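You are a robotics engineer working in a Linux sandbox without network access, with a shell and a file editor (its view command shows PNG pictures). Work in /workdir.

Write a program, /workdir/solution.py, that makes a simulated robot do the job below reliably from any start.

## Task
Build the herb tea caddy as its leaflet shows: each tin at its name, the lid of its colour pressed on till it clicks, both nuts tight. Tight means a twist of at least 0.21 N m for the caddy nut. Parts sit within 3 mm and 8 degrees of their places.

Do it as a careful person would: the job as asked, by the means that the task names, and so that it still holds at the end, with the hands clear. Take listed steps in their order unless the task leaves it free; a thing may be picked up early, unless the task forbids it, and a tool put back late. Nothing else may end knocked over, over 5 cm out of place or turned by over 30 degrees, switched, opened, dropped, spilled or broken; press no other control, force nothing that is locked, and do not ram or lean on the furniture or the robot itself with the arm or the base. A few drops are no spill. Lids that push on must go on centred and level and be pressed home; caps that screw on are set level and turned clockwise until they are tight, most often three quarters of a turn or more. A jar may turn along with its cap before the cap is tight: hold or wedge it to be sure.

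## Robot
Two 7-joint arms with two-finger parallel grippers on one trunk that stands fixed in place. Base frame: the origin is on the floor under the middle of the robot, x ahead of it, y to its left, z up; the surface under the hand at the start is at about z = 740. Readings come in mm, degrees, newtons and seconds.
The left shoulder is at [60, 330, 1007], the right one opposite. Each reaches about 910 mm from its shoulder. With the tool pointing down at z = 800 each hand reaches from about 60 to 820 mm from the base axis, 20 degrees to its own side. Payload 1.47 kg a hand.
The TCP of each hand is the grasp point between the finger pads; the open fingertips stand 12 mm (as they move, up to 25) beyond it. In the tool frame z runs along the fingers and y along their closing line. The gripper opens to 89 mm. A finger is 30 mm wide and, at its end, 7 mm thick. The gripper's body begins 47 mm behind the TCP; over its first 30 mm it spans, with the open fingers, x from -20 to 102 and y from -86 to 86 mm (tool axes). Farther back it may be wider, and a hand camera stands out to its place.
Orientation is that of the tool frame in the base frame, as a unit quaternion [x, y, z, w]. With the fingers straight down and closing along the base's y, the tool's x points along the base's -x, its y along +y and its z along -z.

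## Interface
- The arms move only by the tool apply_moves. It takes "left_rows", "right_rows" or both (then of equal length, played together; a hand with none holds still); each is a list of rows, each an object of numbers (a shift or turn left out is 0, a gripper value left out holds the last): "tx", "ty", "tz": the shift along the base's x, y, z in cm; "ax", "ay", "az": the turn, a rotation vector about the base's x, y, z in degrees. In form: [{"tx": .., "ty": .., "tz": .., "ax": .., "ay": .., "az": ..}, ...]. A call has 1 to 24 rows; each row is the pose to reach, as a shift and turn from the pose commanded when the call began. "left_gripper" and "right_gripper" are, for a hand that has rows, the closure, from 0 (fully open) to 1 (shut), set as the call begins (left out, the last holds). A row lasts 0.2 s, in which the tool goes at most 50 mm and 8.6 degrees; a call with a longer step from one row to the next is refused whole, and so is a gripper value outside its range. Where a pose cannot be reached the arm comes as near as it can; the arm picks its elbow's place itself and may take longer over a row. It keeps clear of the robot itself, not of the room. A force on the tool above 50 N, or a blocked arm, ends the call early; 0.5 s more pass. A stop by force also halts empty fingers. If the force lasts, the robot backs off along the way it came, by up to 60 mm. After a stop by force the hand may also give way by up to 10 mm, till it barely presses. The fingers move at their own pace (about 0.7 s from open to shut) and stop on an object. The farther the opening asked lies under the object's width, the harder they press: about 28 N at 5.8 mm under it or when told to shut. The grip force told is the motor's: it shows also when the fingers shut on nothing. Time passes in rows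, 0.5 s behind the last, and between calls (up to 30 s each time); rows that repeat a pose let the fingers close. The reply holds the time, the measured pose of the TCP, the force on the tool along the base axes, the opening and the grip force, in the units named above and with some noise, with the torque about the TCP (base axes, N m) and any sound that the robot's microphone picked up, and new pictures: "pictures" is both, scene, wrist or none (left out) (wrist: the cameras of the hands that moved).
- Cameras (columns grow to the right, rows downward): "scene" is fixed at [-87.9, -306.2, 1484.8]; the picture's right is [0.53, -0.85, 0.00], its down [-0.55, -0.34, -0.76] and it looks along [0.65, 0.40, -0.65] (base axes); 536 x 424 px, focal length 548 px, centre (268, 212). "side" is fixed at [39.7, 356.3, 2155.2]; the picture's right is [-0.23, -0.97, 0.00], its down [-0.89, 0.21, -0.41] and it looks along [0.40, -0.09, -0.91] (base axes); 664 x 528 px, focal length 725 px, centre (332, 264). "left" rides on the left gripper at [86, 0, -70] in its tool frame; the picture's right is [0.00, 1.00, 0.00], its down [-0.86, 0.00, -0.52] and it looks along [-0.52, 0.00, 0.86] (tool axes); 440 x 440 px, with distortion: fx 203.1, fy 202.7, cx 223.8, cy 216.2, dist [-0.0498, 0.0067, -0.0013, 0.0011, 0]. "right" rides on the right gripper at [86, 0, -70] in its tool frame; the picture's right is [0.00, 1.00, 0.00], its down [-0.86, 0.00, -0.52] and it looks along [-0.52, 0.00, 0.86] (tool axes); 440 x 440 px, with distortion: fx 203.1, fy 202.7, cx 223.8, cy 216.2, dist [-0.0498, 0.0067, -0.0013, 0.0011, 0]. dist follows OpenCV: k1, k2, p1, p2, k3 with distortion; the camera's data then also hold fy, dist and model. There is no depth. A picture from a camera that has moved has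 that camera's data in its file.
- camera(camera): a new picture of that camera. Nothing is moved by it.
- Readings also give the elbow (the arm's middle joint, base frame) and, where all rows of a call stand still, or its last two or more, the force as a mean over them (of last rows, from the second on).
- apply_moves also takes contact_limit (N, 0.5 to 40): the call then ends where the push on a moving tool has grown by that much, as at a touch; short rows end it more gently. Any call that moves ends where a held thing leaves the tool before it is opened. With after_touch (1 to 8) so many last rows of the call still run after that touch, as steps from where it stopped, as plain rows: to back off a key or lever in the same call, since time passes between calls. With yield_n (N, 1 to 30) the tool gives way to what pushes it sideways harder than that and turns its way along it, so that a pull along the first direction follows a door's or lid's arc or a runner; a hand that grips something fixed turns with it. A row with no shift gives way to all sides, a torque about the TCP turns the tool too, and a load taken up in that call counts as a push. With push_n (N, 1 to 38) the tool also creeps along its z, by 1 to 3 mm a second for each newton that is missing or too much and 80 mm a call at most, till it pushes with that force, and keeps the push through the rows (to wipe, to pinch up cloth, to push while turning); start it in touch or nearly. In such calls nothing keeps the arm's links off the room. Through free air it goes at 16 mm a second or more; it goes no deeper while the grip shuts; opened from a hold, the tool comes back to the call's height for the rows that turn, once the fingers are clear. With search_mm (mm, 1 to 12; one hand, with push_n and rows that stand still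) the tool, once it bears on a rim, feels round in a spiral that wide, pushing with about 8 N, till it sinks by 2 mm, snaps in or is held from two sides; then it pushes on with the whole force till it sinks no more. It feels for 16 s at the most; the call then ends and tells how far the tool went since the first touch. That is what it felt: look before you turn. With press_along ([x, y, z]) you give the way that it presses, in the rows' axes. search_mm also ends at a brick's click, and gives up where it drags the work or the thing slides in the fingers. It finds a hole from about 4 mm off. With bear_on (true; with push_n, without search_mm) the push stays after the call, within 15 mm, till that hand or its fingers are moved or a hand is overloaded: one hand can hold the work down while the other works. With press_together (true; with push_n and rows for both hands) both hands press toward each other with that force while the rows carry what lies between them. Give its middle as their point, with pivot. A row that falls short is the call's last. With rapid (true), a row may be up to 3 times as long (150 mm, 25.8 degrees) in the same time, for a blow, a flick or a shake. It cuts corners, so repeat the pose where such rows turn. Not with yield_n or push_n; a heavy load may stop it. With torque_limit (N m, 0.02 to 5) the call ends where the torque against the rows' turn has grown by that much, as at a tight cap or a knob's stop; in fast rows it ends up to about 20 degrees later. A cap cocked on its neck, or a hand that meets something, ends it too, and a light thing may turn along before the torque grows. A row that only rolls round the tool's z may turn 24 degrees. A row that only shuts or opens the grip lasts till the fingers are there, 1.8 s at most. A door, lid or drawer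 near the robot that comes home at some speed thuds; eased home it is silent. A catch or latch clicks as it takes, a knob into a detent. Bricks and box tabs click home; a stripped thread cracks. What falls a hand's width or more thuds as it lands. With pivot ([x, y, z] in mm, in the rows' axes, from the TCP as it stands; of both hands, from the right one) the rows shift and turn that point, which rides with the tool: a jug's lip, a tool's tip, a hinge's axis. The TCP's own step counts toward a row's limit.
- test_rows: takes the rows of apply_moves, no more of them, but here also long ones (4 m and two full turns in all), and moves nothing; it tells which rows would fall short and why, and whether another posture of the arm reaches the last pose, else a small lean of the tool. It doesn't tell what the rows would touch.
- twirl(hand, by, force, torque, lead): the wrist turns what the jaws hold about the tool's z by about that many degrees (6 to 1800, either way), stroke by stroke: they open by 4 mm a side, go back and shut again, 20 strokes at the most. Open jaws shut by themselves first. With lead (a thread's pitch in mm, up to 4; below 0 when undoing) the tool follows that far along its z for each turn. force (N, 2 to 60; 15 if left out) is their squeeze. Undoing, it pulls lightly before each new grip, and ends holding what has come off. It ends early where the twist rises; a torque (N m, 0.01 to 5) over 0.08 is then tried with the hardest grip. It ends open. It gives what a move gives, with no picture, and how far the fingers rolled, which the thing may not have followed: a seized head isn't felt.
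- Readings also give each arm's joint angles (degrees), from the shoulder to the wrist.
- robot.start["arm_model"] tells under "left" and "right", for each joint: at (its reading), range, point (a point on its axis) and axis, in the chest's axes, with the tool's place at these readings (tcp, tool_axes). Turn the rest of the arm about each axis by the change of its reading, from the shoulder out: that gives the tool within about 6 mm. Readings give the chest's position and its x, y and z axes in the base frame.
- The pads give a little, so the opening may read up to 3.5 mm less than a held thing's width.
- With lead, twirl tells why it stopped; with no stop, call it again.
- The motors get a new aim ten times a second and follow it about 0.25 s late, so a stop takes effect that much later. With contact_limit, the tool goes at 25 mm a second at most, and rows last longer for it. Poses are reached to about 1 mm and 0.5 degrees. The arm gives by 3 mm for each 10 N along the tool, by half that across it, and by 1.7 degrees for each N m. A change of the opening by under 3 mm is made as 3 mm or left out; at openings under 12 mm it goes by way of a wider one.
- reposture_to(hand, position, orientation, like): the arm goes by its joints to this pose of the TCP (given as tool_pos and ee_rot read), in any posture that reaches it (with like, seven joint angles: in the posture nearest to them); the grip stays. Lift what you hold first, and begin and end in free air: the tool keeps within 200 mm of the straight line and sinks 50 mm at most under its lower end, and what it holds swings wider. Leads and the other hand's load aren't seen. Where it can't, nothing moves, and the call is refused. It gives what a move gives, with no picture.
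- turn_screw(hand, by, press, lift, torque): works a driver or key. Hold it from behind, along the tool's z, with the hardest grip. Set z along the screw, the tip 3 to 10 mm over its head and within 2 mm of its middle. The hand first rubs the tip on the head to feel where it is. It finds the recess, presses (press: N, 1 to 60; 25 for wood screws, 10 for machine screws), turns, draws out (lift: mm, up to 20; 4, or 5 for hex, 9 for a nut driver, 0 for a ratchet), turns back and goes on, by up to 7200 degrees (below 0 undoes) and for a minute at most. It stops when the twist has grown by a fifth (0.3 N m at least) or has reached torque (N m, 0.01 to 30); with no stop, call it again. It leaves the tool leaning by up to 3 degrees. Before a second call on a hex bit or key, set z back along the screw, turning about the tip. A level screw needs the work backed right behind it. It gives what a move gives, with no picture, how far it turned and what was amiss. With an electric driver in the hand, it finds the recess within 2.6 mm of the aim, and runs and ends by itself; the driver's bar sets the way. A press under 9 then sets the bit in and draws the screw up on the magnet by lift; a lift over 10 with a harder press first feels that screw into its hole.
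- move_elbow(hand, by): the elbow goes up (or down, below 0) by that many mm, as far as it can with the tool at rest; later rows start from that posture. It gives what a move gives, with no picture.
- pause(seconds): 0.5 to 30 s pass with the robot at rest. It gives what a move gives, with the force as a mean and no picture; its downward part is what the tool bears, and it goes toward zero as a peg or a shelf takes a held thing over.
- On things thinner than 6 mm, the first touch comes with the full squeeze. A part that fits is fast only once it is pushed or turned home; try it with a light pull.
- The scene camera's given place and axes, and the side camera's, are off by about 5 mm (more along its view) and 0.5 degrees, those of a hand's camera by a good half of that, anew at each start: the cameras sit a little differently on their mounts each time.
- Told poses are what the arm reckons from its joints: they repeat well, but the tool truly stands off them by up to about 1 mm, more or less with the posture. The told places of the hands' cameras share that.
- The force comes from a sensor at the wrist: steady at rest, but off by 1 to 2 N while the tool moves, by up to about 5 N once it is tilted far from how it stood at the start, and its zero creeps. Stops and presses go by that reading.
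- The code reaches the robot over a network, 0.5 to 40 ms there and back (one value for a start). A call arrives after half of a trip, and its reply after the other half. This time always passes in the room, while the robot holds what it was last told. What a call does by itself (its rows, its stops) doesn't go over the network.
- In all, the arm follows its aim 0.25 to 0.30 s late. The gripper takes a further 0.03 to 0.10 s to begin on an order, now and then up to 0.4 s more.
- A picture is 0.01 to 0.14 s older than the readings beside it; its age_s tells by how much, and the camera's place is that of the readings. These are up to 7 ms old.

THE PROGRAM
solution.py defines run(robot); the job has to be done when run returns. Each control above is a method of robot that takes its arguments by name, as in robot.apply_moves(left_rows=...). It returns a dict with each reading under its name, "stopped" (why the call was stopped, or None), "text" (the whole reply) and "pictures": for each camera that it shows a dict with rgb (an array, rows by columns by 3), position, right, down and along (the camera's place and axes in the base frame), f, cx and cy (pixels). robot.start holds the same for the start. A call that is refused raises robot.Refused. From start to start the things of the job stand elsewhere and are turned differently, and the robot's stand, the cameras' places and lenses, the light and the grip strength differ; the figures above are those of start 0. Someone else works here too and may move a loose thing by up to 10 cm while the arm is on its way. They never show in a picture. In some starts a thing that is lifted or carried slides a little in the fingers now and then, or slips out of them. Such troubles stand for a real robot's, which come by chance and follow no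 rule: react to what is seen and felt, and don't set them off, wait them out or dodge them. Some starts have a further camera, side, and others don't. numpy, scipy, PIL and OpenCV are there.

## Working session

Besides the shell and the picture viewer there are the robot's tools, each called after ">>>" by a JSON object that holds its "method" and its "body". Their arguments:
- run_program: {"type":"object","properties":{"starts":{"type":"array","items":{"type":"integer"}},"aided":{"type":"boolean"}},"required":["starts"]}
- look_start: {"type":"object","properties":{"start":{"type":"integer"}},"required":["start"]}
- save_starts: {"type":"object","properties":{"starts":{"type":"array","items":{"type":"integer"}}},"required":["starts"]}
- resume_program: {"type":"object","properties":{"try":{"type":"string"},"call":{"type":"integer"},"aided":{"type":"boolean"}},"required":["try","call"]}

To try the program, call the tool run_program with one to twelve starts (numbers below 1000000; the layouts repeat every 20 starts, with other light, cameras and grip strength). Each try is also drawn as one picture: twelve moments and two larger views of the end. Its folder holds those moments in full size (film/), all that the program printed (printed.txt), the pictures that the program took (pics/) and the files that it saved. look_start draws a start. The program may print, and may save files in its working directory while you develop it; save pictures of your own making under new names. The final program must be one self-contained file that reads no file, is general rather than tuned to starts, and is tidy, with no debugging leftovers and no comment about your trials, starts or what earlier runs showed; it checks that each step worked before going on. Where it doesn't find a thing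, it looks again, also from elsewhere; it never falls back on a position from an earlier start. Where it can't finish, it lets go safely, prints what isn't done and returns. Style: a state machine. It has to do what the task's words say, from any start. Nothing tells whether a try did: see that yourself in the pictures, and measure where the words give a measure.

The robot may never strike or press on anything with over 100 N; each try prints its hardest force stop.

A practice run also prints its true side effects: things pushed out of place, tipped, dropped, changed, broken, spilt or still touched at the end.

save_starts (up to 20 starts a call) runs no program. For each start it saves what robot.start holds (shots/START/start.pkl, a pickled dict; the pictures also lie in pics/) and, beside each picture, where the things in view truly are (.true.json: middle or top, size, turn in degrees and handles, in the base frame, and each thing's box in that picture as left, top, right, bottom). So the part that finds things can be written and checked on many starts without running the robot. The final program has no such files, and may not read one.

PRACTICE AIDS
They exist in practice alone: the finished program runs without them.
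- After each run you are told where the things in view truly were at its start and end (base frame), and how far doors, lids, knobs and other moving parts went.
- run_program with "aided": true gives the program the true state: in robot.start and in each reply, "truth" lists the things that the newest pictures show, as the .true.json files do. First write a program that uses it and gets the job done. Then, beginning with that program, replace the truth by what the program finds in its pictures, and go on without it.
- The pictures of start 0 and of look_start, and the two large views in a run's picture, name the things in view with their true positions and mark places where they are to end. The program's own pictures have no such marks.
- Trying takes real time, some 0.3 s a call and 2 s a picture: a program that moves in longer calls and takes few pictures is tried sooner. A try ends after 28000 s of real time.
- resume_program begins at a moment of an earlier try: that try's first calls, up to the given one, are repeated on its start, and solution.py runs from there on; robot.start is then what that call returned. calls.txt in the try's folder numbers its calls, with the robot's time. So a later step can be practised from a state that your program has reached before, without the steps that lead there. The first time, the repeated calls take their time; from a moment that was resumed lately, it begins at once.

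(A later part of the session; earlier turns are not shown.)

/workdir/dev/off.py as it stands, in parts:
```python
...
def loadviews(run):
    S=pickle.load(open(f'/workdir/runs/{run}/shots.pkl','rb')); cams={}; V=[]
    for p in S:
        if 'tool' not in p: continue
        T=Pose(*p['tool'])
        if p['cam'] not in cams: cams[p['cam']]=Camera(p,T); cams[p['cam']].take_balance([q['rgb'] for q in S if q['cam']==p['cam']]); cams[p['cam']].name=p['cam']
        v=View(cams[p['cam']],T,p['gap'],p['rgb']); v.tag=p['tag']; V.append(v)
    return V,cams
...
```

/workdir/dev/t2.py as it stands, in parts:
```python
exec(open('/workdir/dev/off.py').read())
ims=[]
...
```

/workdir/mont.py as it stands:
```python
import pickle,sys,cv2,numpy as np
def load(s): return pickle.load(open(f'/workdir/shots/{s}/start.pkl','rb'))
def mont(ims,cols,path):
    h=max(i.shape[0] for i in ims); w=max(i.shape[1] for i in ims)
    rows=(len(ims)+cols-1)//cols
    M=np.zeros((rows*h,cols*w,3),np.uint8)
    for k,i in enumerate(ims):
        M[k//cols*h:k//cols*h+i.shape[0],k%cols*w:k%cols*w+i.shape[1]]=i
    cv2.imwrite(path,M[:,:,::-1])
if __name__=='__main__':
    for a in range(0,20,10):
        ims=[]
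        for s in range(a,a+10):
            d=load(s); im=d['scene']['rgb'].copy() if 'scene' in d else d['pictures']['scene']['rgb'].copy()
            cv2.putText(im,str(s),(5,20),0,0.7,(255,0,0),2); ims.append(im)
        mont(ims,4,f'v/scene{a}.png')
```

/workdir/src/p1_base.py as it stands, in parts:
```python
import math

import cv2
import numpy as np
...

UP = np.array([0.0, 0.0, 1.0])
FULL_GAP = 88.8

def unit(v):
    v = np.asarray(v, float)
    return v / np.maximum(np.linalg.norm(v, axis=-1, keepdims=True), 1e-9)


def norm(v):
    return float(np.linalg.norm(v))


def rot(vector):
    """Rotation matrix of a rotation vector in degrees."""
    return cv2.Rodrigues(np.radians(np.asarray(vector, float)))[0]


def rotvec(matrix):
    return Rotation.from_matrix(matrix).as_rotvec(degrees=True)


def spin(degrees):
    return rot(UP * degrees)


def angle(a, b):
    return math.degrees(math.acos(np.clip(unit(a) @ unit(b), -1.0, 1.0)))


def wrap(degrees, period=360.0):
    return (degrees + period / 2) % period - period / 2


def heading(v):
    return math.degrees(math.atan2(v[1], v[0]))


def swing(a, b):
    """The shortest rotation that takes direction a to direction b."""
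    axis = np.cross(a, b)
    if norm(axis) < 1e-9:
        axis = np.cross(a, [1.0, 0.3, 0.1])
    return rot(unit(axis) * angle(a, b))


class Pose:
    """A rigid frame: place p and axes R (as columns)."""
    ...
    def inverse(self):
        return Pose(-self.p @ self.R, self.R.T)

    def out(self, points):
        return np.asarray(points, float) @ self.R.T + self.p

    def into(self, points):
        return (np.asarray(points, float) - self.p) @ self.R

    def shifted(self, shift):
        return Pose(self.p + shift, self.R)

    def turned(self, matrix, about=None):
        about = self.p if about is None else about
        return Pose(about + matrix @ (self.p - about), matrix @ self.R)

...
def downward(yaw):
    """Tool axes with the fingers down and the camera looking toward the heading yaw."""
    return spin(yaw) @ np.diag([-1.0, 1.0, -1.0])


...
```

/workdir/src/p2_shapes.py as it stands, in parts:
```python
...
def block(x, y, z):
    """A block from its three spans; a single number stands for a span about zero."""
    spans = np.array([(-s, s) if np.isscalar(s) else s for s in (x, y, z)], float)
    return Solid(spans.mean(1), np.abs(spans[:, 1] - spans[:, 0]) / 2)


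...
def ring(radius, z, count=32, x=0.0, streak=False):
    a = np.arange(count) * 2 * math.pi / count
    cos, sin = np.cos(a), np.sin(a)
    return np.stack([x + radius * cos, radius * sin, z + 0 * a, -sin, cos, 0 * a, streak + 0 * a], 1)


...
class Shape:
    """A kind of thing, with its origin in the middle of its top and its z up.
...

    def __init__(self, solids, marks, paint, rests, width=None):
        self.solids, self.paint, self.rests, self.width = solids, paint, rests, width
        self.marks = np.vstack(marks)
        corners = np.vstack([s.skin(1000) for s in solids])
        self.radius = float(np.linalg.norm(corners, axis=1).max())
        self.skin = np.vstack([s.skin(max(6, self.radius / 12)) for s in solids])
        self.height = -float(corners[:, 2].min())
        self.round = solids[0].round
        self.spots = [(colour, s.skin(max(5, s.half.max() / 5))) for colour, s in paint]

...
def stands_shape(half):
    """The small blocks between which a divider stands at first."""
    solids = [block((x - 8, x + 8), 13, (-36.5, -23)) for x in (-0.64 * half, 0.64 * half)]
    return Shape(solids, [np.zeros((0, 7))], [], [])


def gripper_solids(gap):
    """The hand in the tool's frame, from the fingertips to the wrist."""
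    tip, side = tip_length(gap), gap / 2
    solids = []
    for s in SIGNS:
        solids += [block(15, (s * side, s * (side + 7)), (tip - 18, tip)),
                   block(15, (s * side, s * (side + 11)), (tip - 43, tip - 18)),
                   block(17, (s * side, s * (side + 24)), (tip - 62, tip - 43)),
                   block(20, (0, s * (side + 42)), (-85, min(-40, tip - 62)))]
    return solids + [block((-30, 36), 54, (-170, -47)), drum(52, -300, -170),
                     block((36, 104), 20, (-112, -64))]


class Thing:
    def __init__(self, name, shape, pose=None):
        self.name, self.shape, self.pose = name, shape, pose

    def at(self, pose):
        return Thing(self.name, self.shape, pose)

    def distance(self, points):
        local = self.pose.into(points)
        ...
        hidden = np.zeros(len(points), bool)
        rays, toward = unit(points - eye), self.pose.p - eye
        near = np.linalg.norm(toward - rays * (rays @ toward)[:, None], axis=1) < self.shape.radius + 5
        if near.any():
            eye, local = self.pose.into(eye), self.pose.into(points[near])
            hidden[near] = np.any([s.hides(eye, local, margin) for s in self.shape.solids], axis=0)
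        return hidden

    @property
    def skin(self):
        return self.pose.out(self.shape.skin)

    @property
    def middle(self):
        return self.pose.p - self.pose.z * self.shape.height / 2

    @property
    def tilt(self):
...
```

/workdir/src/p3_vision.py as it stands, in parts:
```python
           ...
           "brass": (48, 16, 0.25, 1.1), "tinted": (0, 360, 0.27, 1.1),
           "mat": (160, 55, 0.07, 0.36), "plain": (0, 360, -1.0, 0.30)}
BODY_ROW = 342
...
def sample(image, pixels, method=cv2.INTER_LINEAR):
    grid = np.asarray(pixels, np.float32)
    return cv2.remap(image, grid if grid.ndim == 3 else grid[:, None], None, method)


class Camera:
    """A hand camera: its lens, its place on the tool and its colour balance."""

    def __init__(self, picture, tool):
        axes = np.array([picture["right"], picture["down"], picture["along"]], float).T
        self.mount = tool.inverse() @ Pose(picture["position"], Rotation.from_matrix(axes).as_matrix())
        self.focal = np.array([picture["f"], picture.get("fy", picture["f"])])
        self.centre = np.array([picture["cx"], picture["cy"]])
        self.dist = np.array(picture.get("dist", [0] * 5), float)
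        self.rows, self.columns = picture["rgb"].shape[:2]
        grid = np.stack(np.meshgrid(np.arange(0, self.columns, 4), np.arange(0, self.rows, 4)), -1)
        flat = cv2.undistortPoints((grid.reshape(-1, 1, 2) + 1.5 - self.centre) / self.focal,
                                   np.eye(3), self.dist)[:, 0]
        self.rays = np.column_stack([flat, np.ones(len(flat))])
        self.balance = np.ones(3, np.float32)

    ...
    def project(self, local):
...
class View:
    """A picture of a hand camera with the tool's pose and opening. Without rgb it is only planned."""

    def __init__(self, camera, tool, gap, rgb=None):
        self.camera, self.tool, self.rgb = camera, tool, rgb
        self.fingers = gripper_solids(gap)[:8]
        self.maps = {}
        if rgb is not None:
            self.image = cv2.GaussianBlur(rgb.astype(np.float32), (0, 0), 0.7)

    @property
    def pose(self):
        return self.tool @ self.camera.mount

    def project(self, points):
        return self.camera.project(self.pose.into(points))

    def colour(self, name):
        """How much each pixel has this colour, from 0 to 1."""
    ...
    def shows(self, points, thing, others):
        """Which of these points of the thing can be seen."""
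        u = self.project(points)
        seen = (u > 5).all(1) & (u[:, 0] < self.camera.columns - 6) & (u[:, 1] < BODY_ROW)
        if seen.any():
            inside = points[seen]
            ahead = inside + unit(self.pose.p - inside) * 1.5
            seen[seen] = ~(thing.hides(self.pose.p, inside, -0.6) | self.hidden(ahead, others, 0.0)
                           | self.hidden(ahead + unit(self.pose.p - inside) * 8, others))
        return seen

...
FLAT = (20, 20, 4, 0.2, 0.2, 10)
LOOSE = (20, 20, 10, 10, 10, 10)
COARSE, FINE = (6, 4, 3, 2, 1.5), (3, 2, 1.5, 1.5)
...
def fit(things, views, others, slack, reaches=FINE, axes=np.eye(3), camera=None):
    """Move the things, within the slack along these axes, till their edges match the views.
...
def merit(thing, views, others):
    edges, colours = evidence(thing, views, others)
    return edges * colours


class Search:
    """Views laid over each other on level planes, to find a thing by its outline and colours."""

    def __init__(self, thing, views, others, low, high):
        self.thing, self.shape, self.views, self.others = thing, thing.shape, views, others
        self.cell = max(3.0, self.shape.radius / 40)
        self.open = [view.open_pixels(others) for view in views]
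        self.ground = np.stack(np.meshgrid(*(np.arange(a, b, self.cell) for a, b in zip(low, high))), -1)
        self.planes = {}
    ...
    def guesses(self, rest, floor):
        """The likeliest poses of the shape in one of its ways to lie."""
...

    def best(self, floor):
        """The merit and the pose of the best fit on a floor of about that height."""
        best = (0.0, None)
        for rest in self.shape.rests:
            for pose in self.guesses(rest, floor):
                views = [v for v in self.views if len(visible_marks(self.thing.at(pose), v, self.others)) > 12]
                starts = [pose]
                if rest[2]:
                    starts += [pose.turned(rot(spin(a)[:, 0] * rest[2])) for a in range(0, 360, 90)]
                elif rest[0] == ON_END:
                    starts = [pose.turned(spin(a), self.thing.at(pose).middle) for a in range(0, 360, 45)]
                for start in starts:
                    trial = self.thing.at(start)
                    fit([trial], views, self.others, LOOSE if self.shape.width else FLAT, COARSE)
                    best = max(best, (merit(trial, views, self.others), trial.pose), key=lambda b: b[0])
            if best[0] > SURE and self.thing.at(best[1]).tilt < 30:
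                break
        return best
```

```bash
cd /workdir && python - <<'E'
s=open('src/p1_base.py').read()
s=s.replace('''import math

import cv2''','''import functools
import itertools
import math
from dataclasses import dataclass

import cv2''')
s=s.replace('''def swing(a, b):
    """The shortest rotation that takes direction a to direction b."""
    axis = np.cross(a, b)
    if norm(axis) < 1e-9:
        axis = np.cross(a, [1.0, 0.3, 0.1])
    return rot(unit(axis) * angle(a, b))''','''def cross(a, b):
    return np.array([a[1] * b[2] - a[2] * b[1], a[2] * b[0] - a[0] * b[2], a[0] * b[1] - a[1] * b[0]])


def swing(a, b):
    """The shortest rotation that takes direction a to direction b."""
    axis = cross(a, b)
    if norm(axis) < 1e-7:
        axis = cross(a, [1.0, 0.3, 0.1])
    return rot(axis / norm(axis) * angle(a, b))''')
s=s.replace('''    return math.degrees(math.acos(np.clip(unit(a) @ unit(b), -1.0, 1.0)))''','''    return math.degrees(math.atan2(norm(cross(a, b)), np.dot(a, b)))''')
s=s.replace('''UP = np.array([0.0, 0.0, 1.0])''','''UP = np.array([0.0, 0.0, 1.0])
LEVEL = np.array([1.0, 1.0, 0.0])''')
s=s.replace('''    @property
    def x(self):''','''    def apart(self, other):
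        """The distance to the other pose, with each degree of turn counted as a millimetre."""
        return norm(self.p - other.p) + norm(rotvec(self.R @ other.R.T))

    @property
    def x(self):''')
open('src/p1_base.py','w').write(s)

s=open('src/p2_shapes.py').read()
a=s.index('class Thing:')
s=s[:a]+'''@functools.cache
def hand_shape(gap):
    return Shape(gripper_solids(gap))


def hand(tool, gap):
    return Thing("hand", hand_shape(round(gap)), tool)


class Thing:
    """A shape at a pose, with the views that have shown it there."""

    def __init__(self, name, shape, pose=None):
        self.name, self.shape, self.pose = name, shape, pose
        self.views = []
        self.skinned = (None, None, None)

    def at(self, pose):
        return Thing(self.name, self.shape, pose)

    def distance(self, points):
        local = self.pose.into(points)
        return np.min([s.distance(local) for s in self.shape.solids], axis=0)

    def hides(self, eye, points, margin):
        hidden = np.zeros(len(points), bool)
        rays, toward = unit(points - eye), self.pose.p - eye
        near = toward @ toward - (rays @ toward) ** 2 < (self.shape.radius + 5) ** 2
        if near.any():
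            eye, local = self.pose.into(eye), self.pose.into(points[near])
            hidden[near] = np.any([s.hides(eye, local, margin) for s in self.shape.solids], axis=0)
        return hidden

    def surface(self):
        """Points on its surface, and the lowest and highest corner of the box round them."""
        if self.skinned[0] is not self.pose:
            skin = self.pose.out(self.shape.skin)
            self.skinned = (self.pose, skin, np.array([skin.min(0), skin.max(0)]))
        return self.skinned[1:]

    def clearance(self, other, most):
        """The room between the two things, counted up to most."""
        for a, b in ((self, other), (other, self)):
            (skin, bounds), (low, high) = a.surface(), b.surface()[1]
            if (bounds[0] > high + most).any() or (bounds[1] < low - most).any():
                break
            near = skin[((skin > low - max(most, 0)) & (skin < high + max(most, 0))).all(1)]
            if len(near):
                most = min(most, b.distance(near).min())
        return most

    @property
    def bottom(self):
        return self.surface()[1][0, 2]

    @property
    def middle(self):
        return self.pose.p - self.pose.z * self.shape.height / 2

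    @property
    def tilt(self):
        return angle(self.pose.z, UP)
'''
s=s.replace('''    def __init__(self, solids, marks, paint, rests, width=None):
        self.solids, self.paint, self.rests, self.width = solids, paint, rests, width
        self.marks = np.vstack(marks)''','''    def __init__(self, solids, marks=(), paint=(), rests=(), width=None):
        self.solids, self.paint, self.rests, self.width = solids, paint, rests, width
        self.marks = np.vstack([np.zeros((0, 7)), *marks])''')
s=s.replace("    return Shape(solids, [np.zeros((0, 7))], [], [])","    return Shape(solids)")
s=s.replace("block((36, 104), 20, (-112, -64))]","block((36, 102), 22, (-112, -57))]")
open('src/p2_shapes.py','w').write(s)

s=open('src/p3_vision.py').read()
s=s.replace('''        axes = np.array([picture["right"], picture["down"], picture["along"]], float).T
        self.mount = tool.inverse() @ Pose(picture["position"], Rotation.from_matrix(axes).as_matrix())
''','''        self.mount = self.told = tool.inverse() @ told_pose(picture)
''')
s=s.replace('''class Camera:''','''def told_pose(picture):
    axes = np.array([picture["right"], picture["down"], picture["along"]], float).T
    return Pose(picture["position"], Rotation.from_matrix(axes).as_matrix())


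class Camera:''')
s=s.replace('''    """A picture of a hand camera with the tool's pose and opening. Without rgb it is only planned."""

    def __init__(self, camera, tool, gap, rgb=None):
        self.camera, self.tool, self.rgb = camera, tool, rgb
        self.fingers = gripper_solids(gap)[:8]
        self.maps = {}
        if rgb is not None:
            self.image = cv2.GaussianBlur(rgb.astype(np.float32), (0, 0), 0.7)
''','''    """A picture of a hand camera, with the tool's pose and opening."""

    def __init__(self, camera, picture, gap):
        self.camera, self.rgb = camera, picture["rgb"]
        self.tool = told_pose(picture) @ camera.told.inverse()
        self.fingers = gripper_solids(gap)[:8]
        self.image = cv2.GaussianBlur(self.rgb.astype(np.float32), (0, 0), 0.7)
        self.maps = {}
''')
s=s.replace('''class Search:''','''def bare_ground(centre, radii, views, things):
    """The share of these rings on the ground that the views show as bare table or mat."""
    points = centre + np.vstack([ring(radius, 0, 24)[:, :3] for radius in radii])
    shares = [np.ones((2, 1))]
    for view in views:
        seen = view.project(points[view.shows(points, None, things)])
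        if len(seen):
            shares.append(sample(view.colour("ground"), seen))
    return float(np.vstack(shares).mean())


class Search:''')
s=s.replace('''            seen[seen] = ~(thing.hides(self.pose.p, inside, -0.6) | self.hidden(ahead, others, 0.0)
                           | self.hidden(ahead + unit(self.pose.p - inside) * 8, others))''','''            hidden = self.hidden(ahead, others, 0.0) | self.hidden(ahead + (ahead - inside) * 5, others)
            seen[seen] = ~(hidden | thing.hides(self.pose.p, inside, -0.6) if thing else hidden)''')
s=s.replace('''"plain": (0, 360, -1.0, 0.30)}''','''"plain": (0, 360, -1.0, 0.30),
           "ground": (0, 360, -1.0, 0.42)}''')
s=s.replace('''    def best(self, floor):''','''    def possible(self, thing, floor):
        """Whether it would lie on the table there and not within another thing."""
        if any(thing.clearance(other, 0) < -3.5 for other in self.others if other.shape.width):
            return False
        centre = thing.middle * LEVEL + UP * floor
        return not self.shape.round or bare_ground(centre, [48], self.views, self.others + [thing]) > 0.55

    def best(self, floor):''')
s=s.replace('''            for pose in self.guesses(rest, floor):
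                views =''','''            for pose in self.guesses(rest, floor):
                views =''')
s=s.replace('''                    fit([trial], views, self.others, LOOSE if self.shape.width else FLAT, COARSE)
                    best = max(best, (merit(trial, views, self.others), trial.pose), key=lambda b: b[0])''','''                    fit([trial], views, self.others, LOOSE if rest[2] else FLAT, COARSE)
                    score = merit(trial, views, self.others)
                    if score > best[0] and self.possible(trial, floor):
                        best = (score, trial.pose)''')
open('src/p3_vision.py','w').write(s)

s=open('dev/off.py').read()
s=s.replace("v=View(cams[p['cam']],T,p['gap'],p['rgb'])","v=View(cams[p['cam']],p,p['gap'])")
open('dev/off.py','w').write(s)
E
cat > src/p4_motion.py <<'E'


# ---------------------------------------------------------------- arms

class Trouble(Exception):
    """A step did not go as planned."""


class Link:
    """The robot and its newest readings."""

    def __init__(self, robot):
        self.robot, self.reply = robot, robot.start

    def ask(self, control, **arguments):
        try:
            return getattr(self.robot, control)(**arguments)
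        except self.robot.Refused as refusal:
            raise Trouble(f"{control} was refused: {refusal}") from None

    def act(self, control, **arguments):
        self.reply = self.ask(control, **arguments)
        return self.reply


class Arm:
    """An arm with its hand and camera. held is the part in its fingers, hold that part's pose there."""

    WRIST, WRIST_OFFSET, STRETCH = 247.0, 76.0, 644.0
    ROWS = 22

    def __init__(self, link, name):
        self.link, self.name, self.side = link, name, 1 if name == "left" else -1
        self.shoulder = link.reply["chest position"] + np.array([60.0, 330.0 * self.side, 0.0])
        pictures = link.reply["pictures"]
        if name not in pictures:
            pictures = link.ask("camera", camera=name)["pictures"]
        self.camera = Camera(pictures[name], self.pose)
        self.held = self.hold = None

    def reading(self, key):
        return np.array(self.link.reply[f"{self.name}_{key}"], float)

    @property
    def pose(self):
        return Pose(self.reading("tool_pos"), Rotation.from_quat(self.reading("ee_rot")).as_matrix())

    @property
    def gap(self):
        return float(self.reading("finger_gap"))

    def look(self):
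        view = View(self.camera, self.link.ask("camera", camera=self.name)["pictures"][self.name], self.gap)
        if self.held:
            self.held.pose = view.tool @ self.hold
        return view

    def radial(self, point):
        return unit((point - self.shoulder) * LEVEL)

    def leaning(self, point, lean):
        """The direction that leans so far from straight down, away from the shoulder."""
        return self.radial(point) * math.sin(math.radians(lean)) - UP * math.cos(math.radians(lean))

    def posed(self, point, way, twist):
        """The tool at this point with its fingers that way. The wrist's stop lies at twist 0 and 360."""
        return Pose(point, swing(-UP, way) @ downward(heading(point - self.shoulder) + twist))

    def twist(self, pose):
        return (heading(swing(pose.z, -UP) @ -pose.x) - heading(pose.p - self.shoulder)) % 360

    def slack(self, pose):
        """How much farther the arm could stretch at this pose."""
        wrist = pose.p - self.WRIST * pose.z - self.shoulder
        return self.STRETCH - norm(wrist - self.WRIST_OFFSET * unit(wrist - pose.z * (wrist @ pose.z)))

    def reaches(self, pose):
        return (self.slack(pose) > 0 and abs(self.twist(pose) - 180) < 160
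                and norm((pose.p - self.shoulder) * LEVEL) > 230)

    def drawn_in(self, pose):
        """The pose, brought toward the shoulder as far as it takes to reach it."""
        return pose.shifted(self.radial(pose.p) * min(0.0, 1.2 * self.slack(pose)))

    def path(self, start, goal):
        """The poses of a straight move that does not take the wrist across its stop."""
        first, last = self.twist(start), self.twist(goal)
        if abs(first - 180) > 160:
            wrist = 180 + self.side * self.reading("joint angles")[6]
            first = wrist + wrap(first - wrist)
        turn = rotvec(swing(start.z, goal.z))
        sweep = abs(last - first) + 1.5 * norm(turn) + 1.2 * angle(self.radial(start.p), self.radial(goal.p))
        count = max(1, math.ceil(norm(goal.p - start.p) / 40), math.ceil(sweep / 7.5))
        return [self.posed(start.p + (goal.p - start.p) * s, rot(turn * s) @ start.z, first + (last - first) * s)
                for s in np.arange(1, count + 1) / count]

    def rows(self, poses):
        start = self.pose
        steps = [[*(pose.p - start.p) / 10, *rotvec(pose.R @ start.R.T)] for pose in poses]
        return [dict(zip(("tx", "ty", "tz", "ax", "ay", "az"), map(float, step))) for step in steps]

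    def play(self, poses, gap=None, **options):
        """Move through the poses. Tells whether a limit given in the options ended the move."""
        if gap is not None:
            options[f"{self.name}_gripper"] = float(np.clip(1 - gap / FULL_GAP, 0, 1))
        for first in range(0, len(poses), self.ROWS):
            rows = {f"{self.name}_rows": self.rows(poses[first:first + self.ROWS])}
            stopped = self.link.act("apply_moves", **rows, **options)["stopped"]
            if self.held:
                self.held.pose = self.pose @ self.hold
                if gap is None and self.gap < self.held.shape.width - 5:
                    raise Trouble(f"the {self.held.name} left the fingers")
            if stopped and "asked" in stopped:
                return True
            if stopped:
                raise Trouble(stopped)
        return False

    def move(self, goal, gap=None, within=2.0):
        """Go straight to the goal."""
        for _ in range(3):
            self.play(self.path(self.pose, goal) + [goal], gap)
            if self.pose.apart(goal) < within:
                return
        if self.pose.apart(goal) > 6:
            raise Trouble(f"the {self.name} arm fell short")

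    def feel(self, goal, limit, step=2.5):
        """Go slowly toward the goal. Tells whether a touch ended the move."""
        start = self.pose
        count, turn = math.ceil(start.apart(goal) / step + 0.01), rotvec(goal.R @ start.R.T)
        poses = [start.turned(rot(turn * s)).shifted((goal.p - start.p) * s) for s in np.arange(1, count + 1) / count]
        return self.play(poses, contact_limit=limit)

    def wiggle(self, about, reach, turn, push):
        """Feel round about this pose while bearing down lightly."""
        centre = about.shifted(UP * (self.pose.p[2] - about.p[2]))
        across = np.array([unit(about.x * LEVEL), unit(about.y * LEVEL)])
        poses = []
        for k in range(1, self.ROWS + 1):
            size = min(1.0, k / 11) * (k < self.ROWS)
            shift = reach * size * np.sin([0.5 * k, 1.2 * k]) @ across
            poses.append(centre.turned(spin(turn * size * math.sin(0.8 * k))).shifted(shift))
        self.play(poses, push_n=push, press_along=[0.0, 0.0, -1.0])

    def grip(self, gap):
        """Set the opening and wait till the fingers stand still."""
        self.play([self.pose] * 2, gap)
        for _ in range(2):
            if abs(self.gap - gap) < 3.5 or self.reading("finger_force") > 12:
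                return
            self.play([self.pose] * 3, gap)
E
export OMP_NUM_THREADS=1 OPENBLAS_NUM_THREADS=1; python - <<'E'
import pickle
for s in range(0,20,3):
    d=pickle.load(open(f'/workdir/shots/{s}/start.pkl','rb')); print(d['chest position'],d['chest axes'][0],d['left_joint angles'][6],d['right_joint angles'][6],d['left_tool_pos'],d['right_tool_pos'],list(d['pictures']))
E
grep -h "stopped" runs/*/printed.txt | sed 's/.*stopped/stopped/; s/row [0-9]*/row N/' | cut -c1-200 | sort | uniq -c | sort -rn | head
```

```text
[-0.2, 0.1, 1007.1] [1.0, 0.0004, 0.0] -151.3 -138.9 [465.4, 246.1, 1021.9] [424.1, -183.5, 1057.3] ['scene', 'right', 'left', 'side']
[-0.0, 0.0, 1006.9] [1.0, 0.0004, 0.0] -142.7 -141.9 [346.2, 182.9, 1102.6] [440.0, -145.3, 997.8] ['scene', 'right', 'left', 'side']
[-0.0, -0.0, 1007.0] [1.0, 0.0004, 0.0] -152.2 -135.7 [437.5, 152.4, 1016.1] [437.9, -229.8, 1099.1] ['scene', 'right', 'left', 'side']
[0.0, -0.1, 1007.0] [1.0, 0.0004, 0.0] -151.5 -139.1 [441.2, 139.2, 1013.3] [378.7, -265.3, 1081.8] ['scene', 'right', 'left', 'side']
[-0.0, -0.0, 1007.0] [1.0, 0.0, 0.0] -154.1 -141.8 [425.1, 183.0, 1056.6] [374.7, -113.8, 1097.6] ['scene', 'right', 'left', 'side']
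[0.0, -0.0, 1006.9] [1.0, 0.0, 0.0] -142.6 158.2 [376.9, 104.2, 1070.2] [514.5, -330.7, 1029.7] ['scene', 'right', 'left', 'side']
[0.0, -0.0, 1007.0] [1.0, 0.0004, 0.0] -155.8 -148.2 [454.1, 281.2, 1028.8] [455.3, -83.0, 1020.5] ['scene', 'right', 'left', 'side']
     60 stopped in row N (left hand): TOUCH
      8 stopped in row N (left hand): the force on the tool changed by as much as was asked; the commanded pose now lies on the row's line, as far along as the tool got
      3 stopped: the twist at the wrist rose to the torque asked for
      2 stopped in row N (left hand): it sank and bears again, or is held from two sides; the commanded pose is now the measured one
      1 stopped: the grip shut on nothing
      1 stopped', 'text', 'taken'])
      1 stopped', 'text', 'clock', 'left_tool_pos', 'left_ee_rot', 'left_force', 'left_wrist_torque', 'left_finger_gap', 'left_finger_force', 'left_joint angles', 'left_elbow', 'right_tool_pos', 'right_ee_rot
      1 stopped in row N (left hand): the torque grew by the amount asked; the commanded pose is now the measured one
```

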